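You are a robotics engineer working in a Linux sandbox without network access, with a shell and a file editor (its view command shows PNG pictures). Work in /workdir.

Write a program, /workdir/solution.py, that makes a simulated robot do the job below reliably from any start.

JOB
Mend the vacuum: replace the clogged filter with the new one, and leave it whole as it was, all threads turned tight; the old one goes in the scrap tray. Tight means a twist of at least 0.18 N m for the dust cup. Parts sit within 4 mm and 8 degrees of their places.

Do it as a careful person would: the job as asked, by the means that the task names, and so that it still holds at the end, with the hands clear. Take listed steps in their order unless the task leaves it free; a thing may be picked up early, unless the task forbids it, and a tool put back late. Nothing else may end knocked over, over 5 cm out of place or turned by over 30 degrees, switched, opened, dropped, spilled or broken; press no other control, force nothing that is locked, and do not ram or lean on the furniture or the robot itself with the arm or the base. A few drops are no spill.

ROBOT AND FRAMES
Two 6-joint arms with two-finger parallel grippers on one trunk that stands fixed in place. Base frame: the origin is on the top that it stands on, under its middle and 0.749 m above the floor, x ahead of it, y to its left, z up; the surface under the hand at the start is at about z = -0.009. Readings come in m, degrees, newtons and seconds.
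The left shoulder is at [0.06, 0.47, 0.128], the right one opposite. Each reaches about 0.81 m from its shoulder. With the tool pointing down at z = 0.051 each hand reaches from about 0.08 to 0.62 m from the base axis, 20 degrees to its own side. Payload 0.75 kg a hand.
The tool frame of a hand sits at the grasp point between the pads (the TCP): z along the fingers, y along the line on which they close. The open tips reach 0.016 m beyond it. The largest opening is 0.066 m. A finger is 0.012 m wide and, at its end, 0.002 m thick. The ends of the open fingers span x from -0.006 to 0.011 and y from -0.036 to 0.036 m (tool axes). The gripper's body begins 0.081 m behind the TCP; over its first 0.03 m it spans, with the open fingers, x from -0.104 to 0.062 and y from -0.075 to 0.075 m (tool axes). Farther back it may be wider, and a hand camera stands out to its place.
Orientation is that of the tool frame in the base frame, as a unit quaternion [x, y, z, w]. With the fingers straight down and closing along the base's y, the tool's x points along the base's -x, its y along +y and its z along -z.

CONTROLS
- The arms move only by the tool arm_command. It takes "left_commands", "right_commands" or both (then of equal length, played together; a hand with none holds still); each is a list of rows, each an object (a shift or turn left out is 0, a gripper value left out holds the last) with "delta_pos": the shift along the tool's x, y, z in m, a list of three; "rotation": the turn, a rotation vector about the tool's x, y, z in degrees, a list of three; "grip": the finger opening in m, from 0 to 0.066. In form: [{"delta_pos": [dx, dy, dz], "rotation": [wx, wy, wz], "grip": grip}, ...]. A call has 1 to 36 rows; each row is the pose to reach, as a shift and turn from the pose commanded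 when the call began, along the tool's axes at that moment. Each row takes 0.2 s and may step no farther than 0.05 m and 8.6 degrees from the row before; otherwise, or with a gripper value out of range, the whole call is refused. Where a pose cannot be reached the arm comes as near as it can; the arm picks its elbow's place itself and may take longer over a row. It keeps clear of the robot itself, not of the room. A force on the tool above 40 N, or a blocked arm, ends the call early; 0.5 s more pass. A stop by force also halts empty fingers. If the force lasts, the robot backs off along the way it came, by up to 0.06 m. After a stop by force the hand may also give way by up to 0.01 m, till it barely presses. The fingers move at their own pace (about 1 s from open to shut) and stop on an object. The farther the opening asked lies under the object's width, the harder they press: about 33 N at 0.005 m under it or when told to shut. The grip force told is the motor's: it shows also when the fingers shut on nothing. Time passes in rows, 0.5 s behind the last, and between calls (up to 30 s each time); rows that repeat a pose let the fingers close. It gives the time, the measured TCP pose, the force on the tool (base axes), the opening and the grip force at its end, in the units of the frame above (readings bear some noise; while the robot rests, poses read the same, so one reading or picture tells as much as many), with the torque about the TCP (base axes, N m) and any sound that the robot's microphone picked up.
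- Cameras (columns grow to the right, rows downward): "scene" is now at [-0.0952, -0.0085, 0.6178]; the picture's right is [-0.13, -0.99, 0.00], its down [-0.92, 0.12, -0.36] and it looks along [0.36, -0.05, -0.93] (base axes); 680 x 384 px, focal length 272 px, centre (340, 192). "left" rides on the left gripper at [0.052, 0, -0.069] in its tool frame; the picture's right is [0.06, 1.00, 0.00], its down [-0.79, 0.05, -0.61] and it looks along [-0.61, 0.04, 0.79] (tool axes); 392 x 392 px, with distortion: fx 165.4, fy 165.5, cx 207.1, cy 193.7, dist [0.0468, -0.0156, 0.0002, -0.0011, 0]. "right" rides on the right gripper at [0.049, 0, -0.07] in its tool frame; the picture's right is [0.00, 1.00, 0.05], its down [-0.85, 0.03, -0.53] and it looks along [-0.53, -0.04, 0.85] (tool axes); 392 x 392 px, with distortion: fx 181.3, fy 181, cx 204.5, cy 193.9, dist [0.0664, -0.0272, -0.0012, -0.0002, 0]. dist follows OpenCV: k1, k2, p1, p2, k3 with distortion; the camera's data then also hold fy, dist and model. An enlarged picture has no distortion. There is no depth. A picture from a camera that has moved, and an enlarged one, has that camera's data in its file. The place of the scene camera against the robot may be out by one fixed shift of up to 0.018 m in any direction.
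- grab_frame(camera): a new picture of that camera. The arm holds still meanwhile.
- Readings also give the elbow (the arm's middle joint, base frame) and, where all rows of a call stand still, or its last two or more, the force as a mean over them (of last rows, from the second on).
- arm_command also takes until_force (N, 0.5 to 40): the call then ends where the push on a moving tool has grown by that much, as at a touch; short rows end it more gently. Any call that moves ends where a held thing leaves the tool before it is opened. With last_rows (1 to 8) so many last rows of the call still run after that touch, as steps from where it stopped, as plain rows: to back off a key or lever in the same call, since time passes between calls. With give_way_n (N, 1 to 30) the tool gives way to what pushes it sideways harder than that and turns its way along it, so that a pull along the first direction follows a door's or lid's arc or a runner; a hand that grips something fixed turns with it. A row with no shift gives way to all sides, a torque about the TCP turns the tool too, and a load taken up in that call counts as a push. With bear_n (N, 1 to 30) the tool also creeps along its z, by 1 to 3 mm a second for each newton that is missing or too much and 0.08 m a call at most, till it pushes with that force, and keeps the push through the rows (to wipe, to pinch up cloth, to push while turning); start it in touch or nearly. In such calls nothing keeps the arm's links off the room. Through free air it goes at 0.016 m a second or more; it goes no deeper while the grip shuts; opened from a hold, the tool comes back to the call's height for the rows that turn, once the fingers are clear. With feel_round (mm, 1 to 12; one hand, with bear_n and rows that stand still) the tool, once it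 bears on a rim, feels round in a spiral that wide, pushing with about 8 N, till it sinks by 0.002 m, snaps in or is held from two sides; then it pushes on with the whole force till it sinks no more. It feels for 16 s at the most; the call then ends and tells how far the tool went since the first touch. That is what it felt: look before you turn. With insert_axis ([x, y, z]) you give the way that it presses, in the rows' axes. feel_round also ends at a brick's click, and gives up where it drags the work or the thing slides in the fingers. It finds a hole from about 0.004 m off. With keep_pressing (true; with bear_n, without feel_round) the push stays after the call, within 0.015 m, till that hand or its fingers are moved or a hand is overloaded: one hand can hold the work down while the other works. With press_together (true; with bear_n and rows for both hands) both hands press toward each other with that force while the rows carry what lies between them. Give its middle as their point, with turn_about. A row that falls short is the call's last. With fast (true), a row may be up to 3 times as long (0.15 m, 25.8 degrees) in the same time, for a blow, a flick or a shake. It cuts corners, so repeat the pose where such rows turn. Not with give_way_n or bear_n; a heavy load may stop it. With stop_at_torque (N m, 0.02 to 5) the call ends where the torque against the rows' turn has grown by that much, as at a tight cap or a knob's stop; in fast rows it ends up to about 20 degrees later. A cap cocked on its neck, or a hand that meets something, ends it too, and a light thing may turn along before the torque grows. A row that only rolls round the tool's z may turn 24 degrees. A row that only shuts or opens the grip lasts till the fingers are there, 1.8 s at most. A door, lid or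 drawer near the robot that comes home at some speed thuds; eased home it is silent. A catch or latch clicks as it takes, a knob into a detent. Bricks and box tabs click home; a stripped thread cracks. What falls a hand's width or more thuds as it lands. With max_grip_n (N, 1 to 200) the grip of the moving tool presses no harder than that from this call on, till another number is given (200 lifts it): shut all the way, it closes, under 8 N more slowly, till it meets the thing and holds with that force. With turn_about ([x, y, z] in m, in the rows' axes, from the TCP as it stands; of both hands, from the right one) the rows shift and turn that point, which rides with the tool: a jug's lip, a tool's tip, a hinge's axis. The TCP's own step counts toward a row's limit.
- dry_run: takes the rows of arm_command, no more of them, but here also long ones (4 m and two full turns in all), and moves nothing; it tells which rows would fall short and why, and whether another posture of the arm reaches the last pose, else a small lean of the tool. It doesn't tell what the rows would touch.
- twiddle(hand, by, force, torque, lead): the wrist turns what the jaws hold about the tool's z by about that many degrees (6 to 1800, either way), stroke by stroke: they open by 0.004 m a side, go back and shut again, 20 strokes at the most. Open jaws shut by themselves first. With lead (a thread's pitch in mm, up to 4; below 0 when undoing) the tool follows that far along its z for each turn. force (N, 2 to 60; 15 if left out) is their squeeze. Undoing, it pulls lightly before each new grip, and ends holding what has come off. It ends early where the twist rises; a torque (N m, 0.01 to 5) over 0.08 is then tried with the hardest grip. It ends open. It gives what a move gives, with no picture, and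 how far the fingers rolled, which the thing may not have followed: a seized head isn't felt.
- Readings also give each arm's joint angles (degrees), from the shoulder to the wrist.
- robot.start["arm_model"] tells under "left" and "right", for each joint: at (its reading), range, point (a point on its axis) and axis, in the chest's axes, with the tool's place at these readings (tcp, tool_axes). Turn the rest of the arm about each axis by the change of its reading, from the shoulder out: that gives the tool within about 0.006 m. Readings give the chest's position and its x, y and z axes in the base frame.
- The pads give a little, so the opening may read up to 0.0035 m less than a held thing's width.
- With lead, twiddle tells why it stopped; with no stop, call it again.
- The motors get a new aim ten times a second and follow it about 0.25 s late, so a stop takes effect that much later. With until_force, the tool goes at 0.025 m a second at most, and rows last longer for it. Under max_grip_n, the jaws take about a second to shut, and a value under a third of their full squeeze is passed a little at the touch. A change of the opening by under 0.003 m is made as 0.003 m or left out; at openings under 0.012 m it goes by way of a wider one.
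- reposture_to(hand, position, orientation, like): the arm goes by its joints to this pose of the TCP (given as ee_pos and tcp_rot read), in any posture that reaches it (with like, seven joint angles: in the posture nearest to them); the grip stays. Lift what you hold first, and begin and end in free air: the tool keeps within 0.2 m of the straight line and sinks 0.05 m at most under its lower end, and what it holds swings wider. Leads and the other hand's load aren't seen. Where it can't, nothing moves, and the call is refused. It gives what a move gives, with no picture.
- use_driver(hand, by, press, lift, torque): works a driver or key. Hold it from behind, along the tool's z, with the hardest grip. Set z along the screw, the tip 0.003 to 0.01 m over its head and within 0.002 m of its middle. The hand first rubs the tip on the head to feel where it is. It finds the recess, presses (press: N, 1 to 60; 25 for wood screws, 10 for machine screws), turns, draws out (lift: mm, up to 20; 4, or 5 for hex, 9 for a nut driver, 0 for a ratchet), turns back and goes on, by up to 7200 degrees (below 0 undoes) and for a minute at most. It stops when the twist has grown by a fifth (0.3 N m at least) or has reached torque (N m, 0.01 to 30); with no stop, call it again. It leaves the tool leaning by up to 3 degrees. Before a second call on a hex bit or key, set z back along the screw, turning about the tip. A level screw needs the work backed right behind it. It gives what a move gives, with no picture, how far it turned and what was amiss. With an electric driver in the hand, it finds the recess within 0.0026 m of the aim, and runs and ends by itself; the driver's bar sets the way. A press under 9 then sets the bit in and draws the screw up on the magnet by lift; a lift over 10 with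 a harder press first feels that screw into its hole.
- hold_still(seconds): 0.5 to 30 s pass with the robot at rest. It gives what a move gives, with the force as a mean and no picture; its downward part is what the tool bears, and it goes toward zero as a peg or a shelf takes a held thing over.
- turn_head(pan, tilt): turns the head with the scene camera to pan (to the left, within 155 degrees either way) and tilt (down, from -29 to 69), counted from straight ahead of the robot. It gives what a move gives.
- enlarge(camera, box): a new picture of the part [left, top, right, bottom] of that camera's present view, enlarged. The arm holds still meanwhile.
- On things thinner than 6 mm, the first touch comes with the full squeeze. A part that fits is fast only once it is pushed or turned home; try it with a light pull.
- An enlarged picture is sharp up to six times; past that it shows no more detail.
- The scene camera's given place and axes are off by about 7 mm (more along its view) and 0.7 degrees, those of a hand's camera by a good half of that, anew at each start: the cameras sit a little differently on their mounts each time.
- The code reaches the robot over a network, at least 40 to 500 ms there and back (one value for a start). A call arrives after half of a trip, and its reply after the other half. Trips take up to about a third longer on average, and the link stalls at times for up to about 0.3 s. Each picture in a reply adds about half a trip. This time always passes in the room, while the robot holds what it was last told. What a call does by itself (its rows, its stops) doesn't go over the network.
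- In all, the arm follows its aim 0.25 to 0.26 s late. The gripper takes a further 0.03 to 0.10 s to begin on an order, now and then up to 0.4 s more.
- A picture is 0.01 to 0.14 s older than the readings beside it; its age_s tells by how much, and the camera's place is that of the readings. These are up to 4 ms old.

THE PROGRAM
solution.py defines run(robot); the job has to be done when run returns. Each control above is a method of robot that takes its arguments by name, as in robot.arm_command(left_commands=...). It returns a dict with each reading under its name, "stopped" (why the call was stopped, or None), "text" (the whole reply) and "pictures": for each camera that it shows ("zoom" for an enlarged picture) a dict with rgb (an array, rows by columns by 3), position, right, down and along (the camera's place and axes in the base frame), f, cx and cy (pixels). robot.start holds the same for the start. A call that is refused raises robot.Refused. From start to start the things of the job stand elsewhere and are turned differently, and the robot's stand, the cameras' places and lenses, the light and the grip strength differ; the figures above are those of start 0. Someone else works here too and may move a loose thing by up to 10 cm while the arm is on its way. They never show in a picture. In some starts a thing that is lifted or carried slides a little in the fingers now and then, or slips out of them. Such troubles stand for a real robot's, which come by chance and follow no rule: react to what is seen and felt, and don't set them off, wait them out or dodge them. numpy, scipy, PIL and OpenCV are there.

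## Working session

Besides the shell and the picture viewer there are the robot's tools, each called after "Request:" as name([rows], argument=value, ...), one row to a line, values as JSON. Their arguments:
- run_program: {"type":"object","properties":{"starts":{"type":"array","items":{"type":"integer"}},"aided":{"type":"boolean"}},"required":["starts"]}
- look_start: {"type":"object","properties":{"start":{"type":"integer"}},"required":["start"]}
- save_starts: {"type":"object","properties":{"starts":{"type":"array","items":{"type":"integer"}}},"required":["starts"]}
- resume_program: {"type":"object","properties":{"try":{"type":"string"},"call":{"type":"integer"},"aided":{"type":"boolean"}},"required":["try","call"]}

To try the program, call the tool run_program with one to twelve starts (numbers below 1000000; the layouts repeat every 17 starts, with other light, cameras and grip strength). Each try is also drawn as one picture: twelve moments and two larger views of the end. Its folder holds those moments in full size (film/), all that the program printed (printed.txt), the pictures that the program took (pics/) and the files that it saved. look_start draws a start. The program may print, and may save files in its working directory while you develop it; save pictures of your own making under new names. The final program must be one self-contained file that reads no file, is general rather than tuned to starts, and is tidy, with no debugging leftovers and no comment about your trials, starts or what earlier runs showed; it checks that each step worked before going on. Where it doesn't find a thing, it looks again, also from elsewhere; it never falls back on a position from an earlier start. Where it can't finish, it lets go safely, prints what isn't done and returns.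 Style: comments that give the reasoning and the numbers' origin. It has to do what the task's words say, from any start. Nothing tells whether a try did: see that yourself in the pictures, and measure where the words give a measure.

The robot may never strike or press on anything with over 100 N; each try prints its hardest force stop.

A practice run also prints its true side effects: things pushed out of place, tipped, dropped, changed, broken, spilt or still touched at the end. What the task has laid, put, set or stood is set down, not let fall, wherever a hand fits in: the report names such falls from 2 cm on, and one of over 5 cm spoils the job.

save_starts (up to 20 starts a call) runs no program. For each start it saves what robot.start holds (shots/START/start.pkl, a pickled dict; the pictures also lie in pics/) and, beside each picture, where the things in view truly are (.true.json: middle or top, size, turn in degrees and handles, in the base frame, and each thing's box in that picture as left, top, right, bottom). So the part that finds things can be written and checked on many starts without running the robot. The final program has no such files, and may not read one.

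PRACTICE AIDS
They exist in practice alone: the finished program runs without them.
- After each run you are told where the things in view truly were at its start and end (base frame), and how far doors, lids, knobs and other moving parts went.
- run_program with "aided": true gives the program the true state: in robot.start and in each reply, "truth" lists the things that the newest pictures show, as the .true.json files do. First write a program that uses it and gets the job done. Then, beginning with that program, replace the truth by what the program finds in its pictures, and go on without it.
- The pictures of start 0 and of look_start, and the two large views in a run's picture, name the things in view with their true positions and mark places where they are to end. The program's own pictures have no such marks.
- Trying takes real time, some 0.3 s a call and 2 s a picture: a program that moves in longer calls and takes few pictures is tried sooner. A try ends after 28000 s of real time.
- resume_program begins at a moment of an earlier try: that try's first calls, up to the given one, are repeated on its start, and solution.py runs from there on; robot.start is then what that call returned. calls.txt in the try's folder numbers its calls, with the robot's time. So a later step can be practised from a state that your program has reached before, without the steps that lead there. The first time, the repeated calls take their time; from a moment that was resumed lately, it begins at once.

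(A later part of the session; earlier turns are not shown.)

```bash
cd /workdir; sed -n 1400,1857p solution.py
```

```text
            raise Trouble(f"the {arm.side} arm has no clear way")
        arm.follow(path)

    def rest(self, arm):
        tcp, frame = self.plan.resting_pose(arm)
        if length(tcp - arm.pose()[0]) > 0.02:
            self.travel(arm, tcp, frame)

    def hover(self, arm, part, frame):
        """Bring the open hand right over a part on the table, by its own camera."""
        self.last_seen = part.pose.foot
        self.travel(arm, over(part, part.pose) + UP * 0.01, frame)
        for reach in (0.03, 0.006, 0.006):
            arm.sight(part, reach)
            tcp = over(part, part.pose)
            if length((tcp - arm.pose()[0])[:2]) < 0.003 and length(rotation_vector(frame.T @ arm.pose()[1])) < 1.5:
                break
            arm.go(tcp, frame)

    def clasp(self, arm, part, pose, frame, screens=()):
        """Sink from above a part, centre the fingers on it and shut them."""
        # A long way down may drift sideways, so there is a look on the way, before the tips reach the wall.
        for gap in (0.042, 0) if arm.pose()[0][2] > part.grasp_point(pose)[2] + 0.07 else (0,):
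            arm.settle(np.r_[part.grasp_point(pose)[:2], arm.pose()[0][2]], frame, within=0.0015)
            arm.go(part.grasp_point(pose) + UP * gap, frame, pace=0.012)
            view = arm.look([pose.foot, arm.pose()[0]], part.radius + 0.012)
            fit = part.locate(view, pose, 0.007, arm.doubt / 2, depth=0.003, screens=[*arm.fingers(), *screens])
            if not fit:
                raise Trouble(f"the {part.name} is not between the fingers")
            pose = fit.pose
        arm.settle(part.grasp_point(pose), frame)
        arm.grip(0)
        if not arm.holds(part):
            raise Trouble(f"the fingers did not shut on the {part.name}")
        arm.carry(part, pose)
        # The pads have centred the part between them and squared it.
        arm.hold = Pose(arm.hold.foot * [1, 0, 1], unit(arm.hold.axis * [1, 0, 1]))
        part.pose = None

    def lift(self, arm, level):
        """Raise the load straight up until it is seen to hang clear over a level."""
        for _ in range(3):
            lack = level + CARRY_GAP - arm.load.bottom(arm.load_pose())
            if lack > 0.005:
                arm.shift(UP * lack, pace=0.009)
                arm.sight_load()

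    def take(self, arm, part, frame):
        """Pick a part up from the table and see that it came along."""
        self.hover(arm, part, frame)
        if length((part.pose.foot - self.last_seen)[:2]) > 0.04:  # too far for the grasp's room to be trusted
            raise Trouble(f"the {part.name} has been moved")
        self.clasp(arm, part, part.pose, frame)
        grasped = arm.hold
        arm.shift(UP * CARRY_GAP, pace=0.009)
        arm.sight_load()
        if length(arm.hold.foot - grasped.foot) > 0.012:  # only the fingertips would be left on its wall
            self.set_down(arm, arm.pose()[0], frame)
            raise Trouble(f"the {part.name} slid in the fingers")
        self.lift(arm, arm.table)

    def release(self, arm):
        """Open the fingers and draw them up clear of what they held. Gives where that was left."""
        part, pose = arm.load, arm.load_pose()
        arm.load = None
        arm.grip(min(2 * part.radius + 0.016, WIDE_OPEN))
        arm.go(np.r_[arm.pose()[0][:2], part.top(pose) + HEADROOM], arm.pose()[1], pace=0.012)
        if arm.reading("width") < WIDE_OPEN - 0.003:
            arm.grip(WIDE_OPEN)
        return pose

    def bring(self, arm, tcp, frame, *also):
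        """Carry the load to a pose and see that it still hangs as it did. Gives the view of it."""
        before = arm.hold
        self.travel(arm, tcp, frame)
        view = arm.sight_load(*also)
        if angle_between(before.axis, arm.hold.axis) > 12:
            raise Trouble(f"the {arm.load.name} has swung in the fingers")
        return view

    def set_down(self, arm, place, frame, floor=0.0):
        """Lower the load until it is borne, let it go and see that it stays."""
        part = arm.load
        arm.go(*arm.pose_over(place, frame, floor + 0.008), pace=0.008)
        arm.press_down()
        pose = self.release(arm)
        part.pose = Pose(pose.foot, UP)
        self.last_seen = pose.foot
        arm.sight(part, 0.008)
        arm.table -= floor

    def put(self, arm, place, frame):
        self.bring(arm, *arm.pose_over(place, frame, CARRY_GAP))
        self.set_down(arm, place, frame)

    def stage(self, part, taker, grasps, balls=()):
        """Have a part standing where a hand can take it with one of these grasps, clear of these balls.

        That hand moves it if it can. Else the other one hands it over, leaning out farther with each try.
        """
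        giver = self.plan.other(taker)
        for least_lean in (-30, 30, 45, 30):
            self.find(part)
            foot = part.pose.foot
            if self.plan.grasp(taker, part, foot, grasps, balls)[0] > FAIR:
                return
            self.let_go()
            choices = [(*self.plan.grasp(arm, part, foot, ALL_GRASPS[ALL_GRASPS[:, 1] >= lean], ()), arm)
                       for arm, lean in ((taker, -30), (giver, least_lean))]
            merit, frame, arm = max(choices, key=lambda choice: min(choice[0], FAIR) + 0.005 * (choice[2] is taker))
            if merit < CRAMPED:
                break
            self.rest(self.plan.other(arm))
            self.take(arm, part, frame)
            self.put(arm, *self.plan.spot(arm, foot, taker, grasps, balls))
            self.rest(giver)
        raise Trouble(f"the {part.name} is out of reach")

    # The holder

    def holder_height(self):
        """Where the holder grips: with its fingers under the cup's rim, and its camera clear of the table."""
        return max(0.056, TIGHT_MM * self.vacuum.mm - 0.018)

    def holder_poses(self):
        return self.plan.holder_poses(self.holder, self.vacuum.pose.foot, self.holder_height())

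    def set_up(self):
        """Share out the hands, and stand the vacuum where both can work on it."""
        vacuum = self.vacuum
        self.find(vacuum)
        if self.place is not None and length((vacuum.pose.foot - self.place)[:2]) < 0.03:
            return
        self.clear_view()
        movable = self.cup.seat_mm == TIGHT_MM  # it is carried by its cup
        self.worker, self.holder, foot, frame = self.plan.work_place(vacuum, self.holder_height(), movable)
        if frame is not None:
            self.hover(self.worker, vacuum, frame)
            self.home = vacuum.pose.foot if self.home is None else self.home
            self.take(self.worker, vacuum, frame)
            self.put(self.worker, foot, frame)
        self.place = vacuum.pose.foot
        frame, stations = self.holder_poses()
        centres, radii = self.holder.balls(joint_angles(self.holder.side, np.array(stations), frame), WIDE_OPEN)
        self.plan.reserved = [np.c_[row, radii] for row in centres]

    def get_ready(self):
        self.set_up()
        self.stage(self.new, self.worker, UPRIGHT_GRASPS, self.plan.reserved)

    def hold_body(self):
        """Bring the holder in from the side in three stages, each aimed by its camera, and grip the body."""
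        if self.holder_level:
            return
        self.set_up()
        holder, vacuum = self.holder, self.vacuum
        level = vacuum.pose.foot[2]
        self.rest(self.worker)
        self.travel(holder, *self.plan.rest(holder, holder.bearing(vacuum.pose.foot)))
        frame, (hold, off, high) = self.holder_poses()
        holder.reposture(high, frame)
        self.holder_level = hold[2]
        holder.go((high + off) / 2, frame)
        holder.doubt = 6.0
        for share, reach in ((0, 0.03), (0.5, 0.008), (0.93, 0.005)):
            holder.sight(vacuum, reach)
            frame, (hold, off, high) = self.holder_poses()
            holder.settle(off + share * (hold - off), frame, within=0.002)
        holder.settle(hold, frame)
        holder.grip(0)
        if not holder.holds(vacuum):
            raise Trouble("the fingers did not shut on the vacuum's body")
        holder.shift(-UP * 0.001)
        self.holder_level = holder.pose()[0][2]
        vacuum.pose = Pose(np.r_[vacuum.pose.foot[:2], level], UP)

    def let_go(self):
        """Open the holder, if it is at the body, and draw it back the way it came."""
        if not self.holder_level:
            return
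        holder = self.holder
        self.rest(self.worker)
        if holder.holds(self.vacuum):  # it is to stand on the table, but not be pressed on it
            holder.shift(UP * (self.holder_level + 0.0005 - holder.pose()[0][2]), pace=0.005)
        tcp, frame = holder.pose()
        holder.grip(WIDE_OPEN)
        _, (_, off, high) = self.plan.holder_poses(holder, tcp, 0)
        holder.go(off, frame, pace=0.012)
        holder.go(high, frame)
        holder.tilt, holder.doubt, holder.table = np.eye(3), 6.0, TABLE
        holder.reposture(*self.plan.rest(holder, holder.bearing(tcp)))
        self.holder_level = None

    # Work on the body

    def work_frame(self, roll=0):
        return self.plan.worker_frame(self.holder, self.vacuum.pose.foot, roll)

    def on_body(self, mm, gap=0.0):
        """The upright pose on the body's axis at a nominal height, with a gap added."""
        return Pose(self.vacuum.pose.foot + UP * (mm * self.vacuum.mm + gap), UP)

    def inspect(self):
        """Look down on the held body with the empty worker hand."""
        self.hold_body()
        self.hover(self.worker, self.vacuum, self.work_frame())
        self.work_tilt = self.worker.tilt

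    def outermost(self):
        """The pose of the outermost part on the body, seen from over it, or None if it is not there."""
        part, worker = self.stack[-1], self.worker
        seeds = [self.on_body(part.seat_mm, gap) for gap in (0, 0.004, 0.008, 0.012)]
        view = worker.look(part.ends(seeds[1]), part.radius + 0.012)
        fit = part.best_fit(view, seeds, 0.003, 2, 0, [*worker.fingers(), (self.body, self.vacuum.pose)])
        return fit.pose if fit and fit.support > 0.55 else None

    def grasp_outermost(self):
        part = self.stack[-1]
        self.inspect()
        pose = self.outermost()
        if not pose:
            raise Trouble(f"the {part.name} is not to be seen on the body")
        self.clasp(self.worker, part, pose, self.work_frame(), [(self.body, self.vacuum.pose)])

    def proud(self, part, pose):
        """How far a part stands above its seat."""
        return pose.foot[2] - self.on_body(part.seat_mm).foot[2]

    def remove(self, part):
        """Take the outermost part off the body and stand it on the table."""
        worker = self.worker
        if part not in self.stack:
            return self.find(part)
        self.grasp_outermost()
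        if part is self.cup:
            self.unscrew()
        worker.shift(UP * 0.012, pace=0.004)
        self.lift(worker, self.on_body(shape_with(self.stack[:-1]).height).foot[2])
        self.restack(self.stack[:-1])
        taker = self.scrapper()[:2] if part is self.old else ()
        self.put(worker, *self.plan.spot(worker, self.vacuum.pose.foot, *taker))

    def regrip(self, tcp, roll):
        """Let go of the cup, roll the hand back and grip again for the next stroke."""
        worker = self.worker
        worker.load = None
        worker.grip(WIDE_OPEN)
        worker.settle(tcp, self.work_frame(roll))
        worker.grip(0)
        worker.load = self.cup

    def unscrew(self):
        """Turn the cup off stroke by stroke, pulling lightly: pressed on the thread's start, it jams backward."""
        worker, cup = self.worker, self.cup
        tcp, rise = worker.pose()[0], RISE_PER_DEGREE * 2 * HALF_STROKE
        self.cup_level = self.cup_level or worker.load_pose().foot[2]
        for _ in range(12):
            if cup.seat_mm >= LOOSE_MM and self.comes_off():
                return
            self.regrip(tcp, -HALF_STROKE)
            worker.shift(UP * 0.0005)
            worker.go(np.r_[tcp[:2], worker.pose()[0][2] + rise], self.work_frame(HALF_STROKE))
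            tcp = tcp + UP * rise * (cup.seat_mm < LOOSE_MM)
            cup.seat_mm = min(cup.seat_mm + 1000 * rise, LOOSE_MM)
            self.restack(self.stack)
        raise Trouble("the dust cup does not come off")

    def comes_off(self):
        """Draw the cup up in short steps. It is put back if it draws the holder along or slides in the fingers."""
        worker, grasped, level = self.worker, self.worker.hold, self.holder.pose()[0][2]
        for _ in range(3):
            before = worker.pose()
            worker.shift(UP * 0.007)
            if self.holder.pose()[0][2] > level + 0.0015:
                worker.go(*before)
                return False
        worker.sight_load()
        if length(worker.hold.foot - grasped.foot) < 0.008:
            return True
        worker.press_down()
        worker.hold = grasped
        return False

    def insert(self, part):
        """Carry the worker's load over the body, aim it there and press it into its seat."""
        worker, vacuum = self.worker, self.vacuum
        worker.tilt = self.work_tilt
        view = self.bring(worker, *worker.pose_to_put(self.on_body(vacuum.shape.height, CARRY_GAP), self.work_frame()),
                          vacuum.pose.foot)
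        for mm, gap, tilt, within in ((vacuum.shape.height, 0.008, 1, 0.001), (NECK_MM, 0.006, 0.05, 0.001),
                                      (NECK_MM, 0.003, 0.05, 0.0005)):
            view = view or worker.sight_load(vacuum.pose.foot)
            fit = vacuum.refine(view, vacuum.pose, tilt, 0.002, [*worker.fingers(), (part, worker.load_pose())])
            if fit.support > 0.6:
                vacuum.pose = worker.plumb(view, vacuum, fit.pose)
            worker.settle(*worker.pose_to_put(self.on_body(mm, gap), self.work_frame()), within)
            view = None
        worker.press_down()
        # A part that has caught on a rim stands several millimetres too high; the job allows 4.
        if self.proud(part, worker.load_pose()) > 0.003:
            worker.feel_in()
        if self.proud(part, worker.load_pose()) > 0.004:
            raise Trouble(f"the {part.name} does not go home")

    def install(self, part):
        """Take a part from the table, seat it on the body and see that it sits there."""
        worker = self.worker
        if part not in self.stack:
            self.stage(part, worker, UPRIGHT_GRASPS, self.plan.reserved)
            self.inspect()
            self.take(worker, part, self.plan.grasp(worker, part, part.pose.foot, UPRIGHT_GRASPS)[1])
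            self.insert(part)
            self.restack(self.stack + [part])
            self.release(worker)
        self.inspect()
        pose = self.outermost()
        if not pose or self.proud(part, pose) > 0.004:
            self.remove(part)
            raise Trouble(f"the {part.name} does not sit right")

    def tighten(self):
        """Screw the cup on stroke by stroke, pressing lightly, and see that it got tight at the thread's end."""
        worker, cup = self.worker, self.cup
        self.install(cup)
        self.grasp_outermost()
        tcp, turned, stroke = worker.pose()[0], 0, 2 * HALF_STROKE - 5
        for _ in range(14):
            self.regrip(tcp - UP * min(RISE_PER_DEGREE * turned, 0.004), HALF_STROKE)
            worker.shift(-UP * 0.0015)
            before = worker.joints()[5]
            # The free thread takes about 0.03 N m. The stop is set short of tight, because it acts late.
            stopped = worker.twist(stroke, RISE_PER_DEGREE * stroke, stop_at_torque=0.15)
            turned += worker.joints()[5] - before
            if stopped and worker.joints()[5] - before < stroke - 15 and self.top_up():
                break
        else:
            raise Trouble("the dust cup does not get tight")
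        self.release(worker)
        cup.seat_mm = TIGHT_MM
        self.restack(self.stack)
        self.inspect()
        proud = self.on_body(TIGHT_MM).foot[2] - self.cup_level
        # A crossed thread jams within the first turn, with the cup 2 mm or more too high.
        if turned < 400 and proud > 0.0012:
            self.remove(cup)
            raise Trouble("the dust cup jammed short of home")

    def top_up(self):
        """Turn on in small steps until two readings in a row say tight, then a little more. True if it got tight."""
        worker, torques = self.worker, [0]
        while len(torques) < 9 and min(torques[-2:]) < TIGHT_READING:
            worker.twist(1.5 if torques[-1] > TIGHT_READING else 3)
            torques.append(worker.reading("torque")[2])
        tight = min(torques[-2:]) >= TIGHT_READING
        for _ in range(4):
            if tight and worker.reading("torque")[2] < HOME_READING:
                worker.twist(1.5)
        worker.relax()
        return tight

    # Clearing up

    def scrapper(self):
        """The arm that best reaches into the scrap tray, the grasps with which it does, and their frames there."""
        foot = self.bench.tray.middle + UP * TRAY_FLOOR
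        merits, frames, arm = max(((*self.plan.grasps(arm, self.old, foot[None], ALL_GRASPS, (), ["tray"]), arm)
                                   for arm in self.arms), key=lambda choice: choice[0].max())
        good = merits[0] > max(merits.max() - 0.012, -0.03)
        if not good.any():
            raise Trouble("no hand reaches the scrap tray")
        return arm, ALL_GRASPS[good], frames[0, good]

    def scrapped(self):
        """Whether the old filter is in the tray, seen with the hands out of the way."""
        self.clear_view()
        self.find_tray()
        self.find(self.old)
        return distance_to_block(self.old.grasp_point(self.old.pose) * [1, 1, 0], self.bench.tray) <= 0

    def scrap(self):
        """Stand the old filter in the middle of the tray."""
        part, self.plan.reserved = self.old, []
        if self.scrapped():
            return
        arm, grasps, frames = self.scrapper()
        self.stage(part, arm, grasps)
        merits, takes = self.plan.grasps(arm, part, part.pose.foot[None], grasps)
        best = self.plan.choose(merits)
        self.take(arm, part, takes[0, best])
        middle, frame = self.bench.tray.middle, frames[best]
        self.bring(arm, *arm.pose_over(middle, frame, TRAY_RIM + CARRY_GAP))
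        if self.bench.tray_has_moved():
            self.bench.tray = self.bench.tray._replace(margin=0.1)  # it may be anywhere within 10 cm now
            raise Trouble("the scrap tray is not where it was")
        self.set_down(arm, middle, frame, TRAY_FLOOR)
        if not self.scrapped():
            raise Trouble("the clogged filter is not in the tray")

    def tidy(self):
        """Draw the hands back, and carry the vacuum home if it was moved."""
        self.clear_view()
        self.find(self.vacuum)
        if self.home is not None and length((self.vacuum.pose.foot - self.home)[:2]) > 0.02:
            frame = self.plan.carrying_frame(self.worker, self.vacuum, self.vacuum.pose.foot, self.home)[1]
            self.take(self.worker, self.vacuum, frame)
            self.put(self.worker, self.home, frame)
            self.clear_view()

    # The whole

    def recover(self):
        """After a mishap: free the hands, stand down what they carry, and draw them back."""
        for arm in self.arms:
            if self.holder_level and arm is self.holder:
                continue
            arm.relax()
            arm.doubt = 6.0
            if arm.load and not arm.holds(arm.load):
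                self.last_seen = arm.pose()[0] * [1, 1, 0]
            if arm.load in self.stack or (arm.load and not arm.holds(arm.load)):
                arm.load = None
            if arm.load:
                arm.sight_load()
                self.lift(arm, self.vacuum.top(self.vacuum.pose) if self.holder_level else arm.table)
                self.put(arm, *self.plan.spot(arm, arm.pose()[0]))
            else:
                arm.grip(WIDE_OPEN)
                arm.rise(0.24)
        self.clear_view()

    def attempt(self, step, *arguments):
        """Try a step several times, freeing the hands between the tries. True if it worked."""
        for count in range(6):
            self.plan.retrying = count > 1
            try:
                if count:
                    self.recover()
                step(*arguments)
                return True
            except Exception as trouble:  # whatever went wrong, the hands must not be left holding things
                print(f"Trouble: {trouble}.")
        return False

    def run(self):
        steps = [("find the things", self.look_round), ("get the work place ready", self.get_ready)]
        steps += [(f"take the {part.name} off", self.remove, part) for part in (self.cup, self.cage, self.old)]
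        steps += [(f"fit the {part.name}", self.install, part) for part in (self.new, self.cage, self.cup)]
        steps += [("turn the dust cup tight", self.tighten), ("put the clogged filter in the scrap tray", self.scrap),
                  ("leave the vacuum in its place", self.tidy)]
        while steps and self.attempt(*steps[0][1:]):
            steps.pop(0)
        if steps:
            self.attempt(self.recover)
            print("Not done: " + "; ".join(step[0] for step in steps) + ".")


def run(robot):
    Job(robot).run()
```

```bash
cd /workdir; md5sum solution.py; grep -c "spy\|pickle\|truth" solution.py; cp solution.py /tmp/solution_final_candidate.py; ls
```

```text
d9d47118a6c6b7138dd94585911ea06e  solution.py
0
build.sh
dev
mont.py
pics
runs
shots
solution.py
src
start0
```

Request:
run_program(starts=[318,319,320,321,322,323,324,325,326,327,328,329])

```text
start 318: the program ran to its end; ended at 815 s after 452 calls; force stops 0; side effects: none; picture: runs/038_start318/film.png
truly, at the start (base frame, m): vacuum body middle [0.1, -0.079, 0.039], turned -136.0 degrees; new filter middle [0.079, -0.186, 0.018], turned -82.0 degrees; steel filter cage middle [0.1, -0.079, 0.103], turned -136.0 degrees; dust cup middle [0.1, -0.079, 0.12], turned -35.0 degrees; scrap tray inside top [0.215, 0.225, 0.0], turned -131.0 degrees; vacuum leaflet middle [0.345, -0.17, 0.125], turned -131.0 degrees; scrap tray middle [0.215, 0.225, 0.009], turned -131.0 degrees
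truly, at the end (base frame, m): vacuum body middle [0.101, -0.079, 0.039], turned -136.0 degrees; new filter middle [0.101, -0.079, 0.096], turned -157.0 degrees; steel filter cage middle [0.1, -0.078, 0.103], turned -98.0 degrees; dust cup middle [0.101, -0.079, 0.119], turned -127.0 degrees; clogged filter middle [0.207, 0.211, 0.021], turned -162.0 degrees; scrap tray inside top [0.215, 0.225, 0.0], turned -131.0 degrees; vacuum leaflet middle [0.335, -0.166, 0.125], turned -134.0 degrees; scrap tray middle [0.215, 0.225, 0.009], turned -131.0 degrees

start 319: the program ran to its end; ended at 732 s after 437 calls; force stops 0; side effects: none; picture: runs/038_start319/film.png
truly, at the start (base frame, m): vacuum body middle [0.317, -0.322, 0.039], turned -59.0 degrees; new filter middle [0.235, -0.501, 0.016], turned -126.0 degrees; steel filter cage middle [0.317, -0.322, 0.105], turned -59.0 degrees; dust cup middle [0.317, -0.322, 0.123], turned 53.0 degrees; clogged filter middle [0.317, -0.322, 0.098], turned -59.0 degrees; scrap tray inside top [0.109, 0.276, -0.003], turned -134.0 degrees; scrap tray middle [0.109, 0.276, 0.007], turned -134.0 degrees
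truly, at the end (base frame, m): vacuum body middle [0.316, -0.321, 0.039], turned -60.0 degrees; new filter middle [0.315, -0.321, 0.098], turned -5.0 degrees; steel filter cage middle [0.315, -0.322, 0.105], turned -52.0 degrees; dust cup middle [0.316, -0.321, 0.122], turned 41.0 degrees; clogged filter middle [0.105, 0.27, 0.02], turned -65.0 degrees; scrap tray inside top [0.109, 0.275, -0.003], turned -134.0 degrees; scrap tray middle [0.109, 0.275, 0.007], turned -134.0 degrees

start 320: the program ran to its end; ended at 718 s after 393 calls; force stops 0; side effects: none; picture: runs/038_start320/film.png
truly, at the start (base frame, m): vacuum body middle [0.135, -0.243, 0.044], turned -81.0 degrees; new filter middle [0.088, -0.278, 0.021], turned 104.0 degrees; steel filter cage middle [0.135, -0.243, 0.112], turned -81.0 degrees; dust cup middle [0.135, -0.243, 0.13], turned -81.0 degrees; clogged filter middle [0.135, -0.243, 0.106], turned -81.0 degrees; scrap tray inside top [0.272, 0.273, 0.002], turned -92.0 degrees; scrap tray middle [0.272, 0.273, 0.012], turned -92.0 degrees; vacuum leaflet middle [0.482, -0.267, 0.121], turned -97.0 degrees
truly, at the end (base frame, m): vacuum body middle [0.137, -0.244, 0.044], turned -80.0 degrees; new filter middle [0.137, -0.245, 0.106], turned 125.0 degrees; steel filter cage middle [0.137, -0.245, 0.112], turned -91.0 degrees; dust cup middle [0.137, -0.244, 0.13], turned -105.0 degrees; clogged filter middle [0.275, 0.275, 0.025], turned -109.0 degrees; scrap tray inside top [0.273, 0.273, 0.002], turned -92.0 degrees; vacuum leaflet middle [0.482, -0.267, 0.121], turned -97.0 degrees; scrap tray middle [0.273, 0.273, 0.012], turned -92.0 degrees

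start 321: the program ran to its end; ended at 781 s after 445 calls; force stops 0; side effects: none; picture: runs/038_start321/film.png
truly, at the start (base frame, m): vacuum body middle [0.46, -0.122, 0.036], turned -179.0 degrees; new filter middle [0.253, -0.272, 0.013], turned -160.0 degrees; steel filter cage middle [0.46, -0.122, 0.102], turned -179.0 degrees; dust cup middle [0.46, -0.122, 0.12], turned -139.0 degrees; clogged filter middle [0.46, -0.122, 0.096], turned -179.0 degrees; scrap tray inside top [0.175, -0.075, -0.005], turned 139.0 degrees; scrap tray middle [0.175, -0.075, 0.004], turned 139.0 degrees; vacuum leaflet middle [0.648, -0.068, 0.115], turned -97.0 degrees
truly, at the end (base frame, m): vacuum body middle [0.459, -0.129, 0.036], turned 179.0 degrees; new filter middle [0.459, -0.129, 0.096], turned -85.0 degrees; steel filter cage middle [0.46, -0.128, 0.102], turned -153.0 degrees; dust cup middle [0.459, -0.129, 0.119], turned -158.0 degrees; clogged filter middle [0.173, -0.074, 0.017], turned 139.0 degrees; scrap tray inside top [0.175, -0.074, -0.005], turned 139.0 degrees

start 322: the program ran to its end; ended at 777 s after 439 calls; force stops 0; side effects: none; picture: runs/038_start322/film.png
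truly, at the start (base frame, m): vacuum body middle [0.298, -0.003, 0.042], turned -81.0 degrees; new filter middle [0.286, -0.196, 0.02], turned -50.0 degrees; steel filter cage middle [0.298, -0.003, 0.108], turned -81.0 degrees; dust cup middle [0.298, -0.003, 0.126], turned 6.0 degrees; clogged filter middle [0.298, -0.003, 0.102], turned -81.0 degrees; scrap tray inside top [0.109, 0.183, 0.001], turned -89.0 degrees; vacuum leaflet middle [0.519, -0.045, 0.127], turned -100.0 degrees; scrap tray middle [0.109, 0.183, 0.011], turned -89.0 degrees
truly, at the end (base frame, m): vacuum body middle [0.297, -0.007, 0.042], turned -81.0 degrees; new filter middle [0.297, -0.007, 0.102], turned 5.0 degrees; steel filter cage middle [0.298, -0.006, 0.108], turned -89.0 degrees; dust cup middle [0.297, -0.007, 0.125], turned 59.0 degrees; clogged filter middle [0.115, 0.181, 0.024], turned -75.0 degrees; scrap tray inside top [0.109, 0.18, 0.001], turned -89.0 degrees

start 323: the program ran to its end; ended at 776 s after 460 calls; force stops 0; side effects: none; picture: runs/038_start323/film.png
truly, at the start (base frame, m): vacuum body middle [0.078, 0.271, 0.038], turned 139.0 degrees; new filter middle [0.064, 0.133, 0.015], turned -154.0 degrees; steel filter cage middle [0.078, 0.271, 0.108], turned 139.0 degrees; dust cup middle [0.078, 0.271, 0.127], turned -139.0 degrees; clogged filter middle [0.078, 0.271, 0.101], turned 139.0 degrees; scrap tray inside top [0.081, -0.281, -0.005], turned 94.0 degrees; scrap tray middle [0.081, -0.281, 0.005], turned 94.0 degrees
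truly, at the end (base frame, m): vacuum body middle [0.079, 0.273, 0.038], turned 140.0 degrees; new filter middle [0.079, 0.274, 0.101], turned -165.0 degrees; steel filter cage middle [0.079, 0.274, 0.108], turned 138.0 degrees; dust cup middle [0.079, 0.273, 0.126], turned -84.0 degrees; clogged filter middle [0.067, -0.273, 0.019], turned -130.0 degrees; scrap tray inside top [0.08, -0.28, -0.005], turned 94.0 degrees; scrap tray middle [0.08, -0.28, 0.005], turned 94.0 degrees

start 324: the program ran to its end; ended at 3733 s after 1127 calls; force stops 0; side effects: none; picture: runs/038_start324/film.png
truly, at the start (base frame, m): vacuum body middle [0.204, -0.076, 0.048], turned -118.0 degrees; new filter middle [0.153, -0.208, 0.023], turned 69.0 degrees; steel filter cage middle [0.204, -0.076, 0.12], turned -118.0 degrees; dust cup middle [0.204, -0.076, 0.139], turned -118.0 degrees; clogged filter middle [0.204, -0.076, 0.113], turned -118.0 degrees; scrap tray inside top [0.115, 0.217, 0.003], turned -89.0 degrees; vacuum leaflet middle [0.353, 0.049, 0.129], turned -79.0 degrees; scrap tray middle [0.115, 0.217, 0.012], turned -89.0 degrees
truly, at the end (base frame, m): vacuum body middle [0.201, -0.077, 0.048], turned -118.0 degrees; new filter middle [0.202, -0.077, 0.113], turned 73.0 degrees; steel filter cage middle [0.202, -0.077, 0.12], turned -118.0 degrees; dust cup middle [-0.056, -0.063, 0.03], turned 57.0 degrees; clogged filter middle [0.383, -0.3, 0.023], turned 166.0 degrees; scrap tray inside top [0.115, 0.217, 0.003], turned -89.0 degrees; scrap tray middle [0.115, 0.217, 0.012], turned -89.0 degrees; vacuum leaflet middle [0.353, 0.049, 0.129], turned -79.0 degrees
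Trouble: the dust cup is not where it was.
Trouble: the dust cup is not to be seen.
Trouble: the dust cup is not to be seen.
Trouble: the dust cup is not to be seen.
Trouble: the dust cup is not to be seen.
Trouble: the dust cup is not to be seen.
Not done: fit the dust cup; turn the dust cup tight; put the clogged filter in the scrap tray; leave the vacuum in its place.

start 325: the program ran to its end; ended at 733 s after 370 calls; force stops 0; side effects: none; picture: runs/038_start325/film.png
truly, at the start (base frame, m): vacuum body middle [0.174, -0.064, 0.04], turned -87.0 degrees; new filter middle [0.072, -0.117, 0.016], turned 15.0 degrees; steel filter cage middle [0.174, -0.064, 0.112], turned -87.0 degrees; dust cup middle [0.174, -0.064, 0.132], turned 39.0 degrees; scrap tray inside top [0.437, 0.265, -0.005], turned -130.0 degrees; vacuum leaflet middle [0.39, -0.083, 0.119], turned -102.0 degrees; scrap tray middle [0.437, 0.265, 0.005], turned -130.0 degrees
truly, at the end (base frame, m): vacuum body middle [0.175, -0.065, 0.04], turned -86.0 degrees; new filter middle [0.176, -0.065, 0.105], turned 27.0 degrees; steel filter cage middle [0.175, -0.065, 0.112], turned -90.0 degrees; dust cup middle [0.175, -0.065, 0.131], turned 62.0 degrees; clogged filter middle [0.427, 0.258, 0.02], turned -34.0 degrees; scrap tray inside top [0.437, 0.265, -0.005], turned -130.0 degrees; vacuum leaflet middle [0.39, -0.083, 0.119], turned -102.0 degrees; scrap tray middle [0.437, 0.265, 0.005], turned -130.0 degrees

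start 326: the program ran to its end; ended at 646 s after 374 calls; force stops 0; side effects: none; picture: runs/038_start326/film.png
truly, at the start (base frame, m): vacuum body middle [0.316, -0.107, 0.041], turned -144.0 degrees; new filter middle [0.491, -0.3, 0.016], turned 160.0 degrees; steel filter cage middle [0.316, -0.107, 0.113], turned -144.0 degrees; dust cup middle [0.316, -0.107, 0.131], turned -144.0 degrees; clogged filter middle [0.316, -0.107, 0.106], turned -144.0 degrees; scrap tray inside top [0.198, 0.318, -0.005], turned -126.0 degrees; vacuum leaflet middle [0.529, 0.063, 0.124], turned -91.0 degrees; scrap tray middle [0.198, 0.318, 0.005], turned -126.0 degrees
truly, at the end (base frame, m): vacuum body middle [0.319, -0.107, 0.041], turned -144.0 degrees; new filter middle [0.319, -0.108, 0.106], turned -96.0 degrees; steel filter cage middle [0.32, -0.107, 0.113], turned -112.0 degrees; dust cup middle [0.319, -0.107, 0.131], turned -158.0 degrees; clogged filter middle [0.199, 0.316, 0.02], turned -139.0 degrees; scrap tray inside top [0.199, 0.317, -0.005], turned -126.0 degrees; scrap tray middle [0.199, 0.317, 0.005], turned -126.0 degrees

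start 327: the program ran to its end; ended at 791 s after 457 calls; force stops 0; side effects: none; picture: runs/038_start327/film.png
truly, at the start (base frame, m): vacuum body middle [0.232, -0.108, 0.047], turned -89.0 degrees; new filter middle [0.371, 0.039, 0.023], turned 118.0 degrees; steel filter cage middle [0.232, -0.108, 0.118], turned -89.0 degrees; dust cup middle [0.232, -0.108, 0.137], turned -11.0 degrees; clogged filter middle [0.232, -0.108, 0.111], turned -89.0 degrees; scrap tray inside top [0.301, 0.373, 0.003], turned -76.0 degrees; vacuum leaflet middle [0.524, 0.115, 0.129], turned -80.0 degrees; scrap tray middle [0.301, 0.373, 0.013], turned -76.0 degrees
truly, at the end (base frame, m): vacuum body middle [0.23, -0.108, 0.047], turned -89.0 degrees; new filter middle [0.231, -0.108, 0.111], turned 164.0 degrees; steel filter cage middle [0.232, -0.108, 0.118], turned -100.0 degrees; dust cup middle [0.23, -0.108, 0.137], turned 61.0 degrees; clogged filter middle [0.297, 0.368, 0.027], turned 162.0 degrees; scrap tray inside top [0.302, 0.373, 0.003], turned -76.0 degrees; scrap tray middle [0.302, 0.373, 0.013], turned -76.0 degrees
Trouble: the cage has been moved.

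start 328: the program ran to its end; ended at 634 s after 355 calls; force stops 0; side effects: none; picture: runs/038_start328/film.png
truly, at the start (base frame, m): vacuum body middle [0.362, -0.136, 0.042], turned -52.0 degrees; new filter middle [0.333, -0.333, 0.021], turned 89.0 degrees; steel filter cage middle [0.362, -0.136, 0.104], turned -52.0 degrees; dust cup middle [0.362, -0.136, 0.122], turned 95.0 degrees; clogged filter middle [0.362, -0.136, 0.098], turned -52.0 degrees; scrap tray inside top [0.241, 0.288, 0.003], turned -73.0 degrees; vacuum leaflet middle [0.54, 0.112, 0.122], turned -75.0 degrees; scrap tray middle [0.241, 0.288, 0.013], turned -73.0 degrees
truly, at the end (base frame, m): vacuum body middle [0.363, -0.136, 0.042], turned -52.0 degrees; new filter middle [0.363, -0.135, 0.098], turned -177.0 degrees; steel filter cage middle [0.364, -0.134, 0.104], turned -39.0 degrees; dust cup middle [0.363, -0.136, 0.121], turned 145.0 degrees; clogged filter middle [0.244, 0.29, 0.024], turned -51.0 degrees; scrap tray inside top [0.242, 0.286, 0.003], turned -73.0 degrees; scrap tray middle [0.242, 0.286, 0.013], turned -73.0 degrees

start 329: the program ran to its end; ended at 655 s after 386 calls; force stops 0; side effects: none; picture: runs/038_start329/film.png
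truly, at the start (base frame, m): vacuum body middle [0.215, -0.2, 0.043], turned -71.0 degrees; new filter middle [0.377, -0.047, 0.02], turned -23.0 degrees; steel filter cage middle [0.215, -0.2, 0.113], turned -71.0 degrees; dust cup middle [0.215, -0.2, 0.133], turned 43.0 degrees; clogged filter middle [0.215, -0.2, 0.107], turned -71.0 degrees; scrap tray inside top [0.264, 0.463, -0.001], turned -65.0 degrees; scrap tray middle [0.264, 0.463, 0.009], turned -65.0 degrees
truly, at the end (base frame, m): vacuum body middle [0.213, -0.201, 0.043], turned -72.0 degrees; new filter middle [0.213, -0.2, 0.107], turned -38.0 degrees; steel filter cage middle [0.212, -0.201, 0.113], turned -71.0 degrees; dust cup middle [0.213, -0.201, 0.132], turned 98.0 degrees; clogged filter middle [0.262, 0.455, 0.023], turned -149.0 degrees; scrap tray inside top [0.265, 0.463, -0.001], turned -65.0 degrees; scrap tray middle [0.265, 0.463, 0.009], turned -65.0 degrees
```

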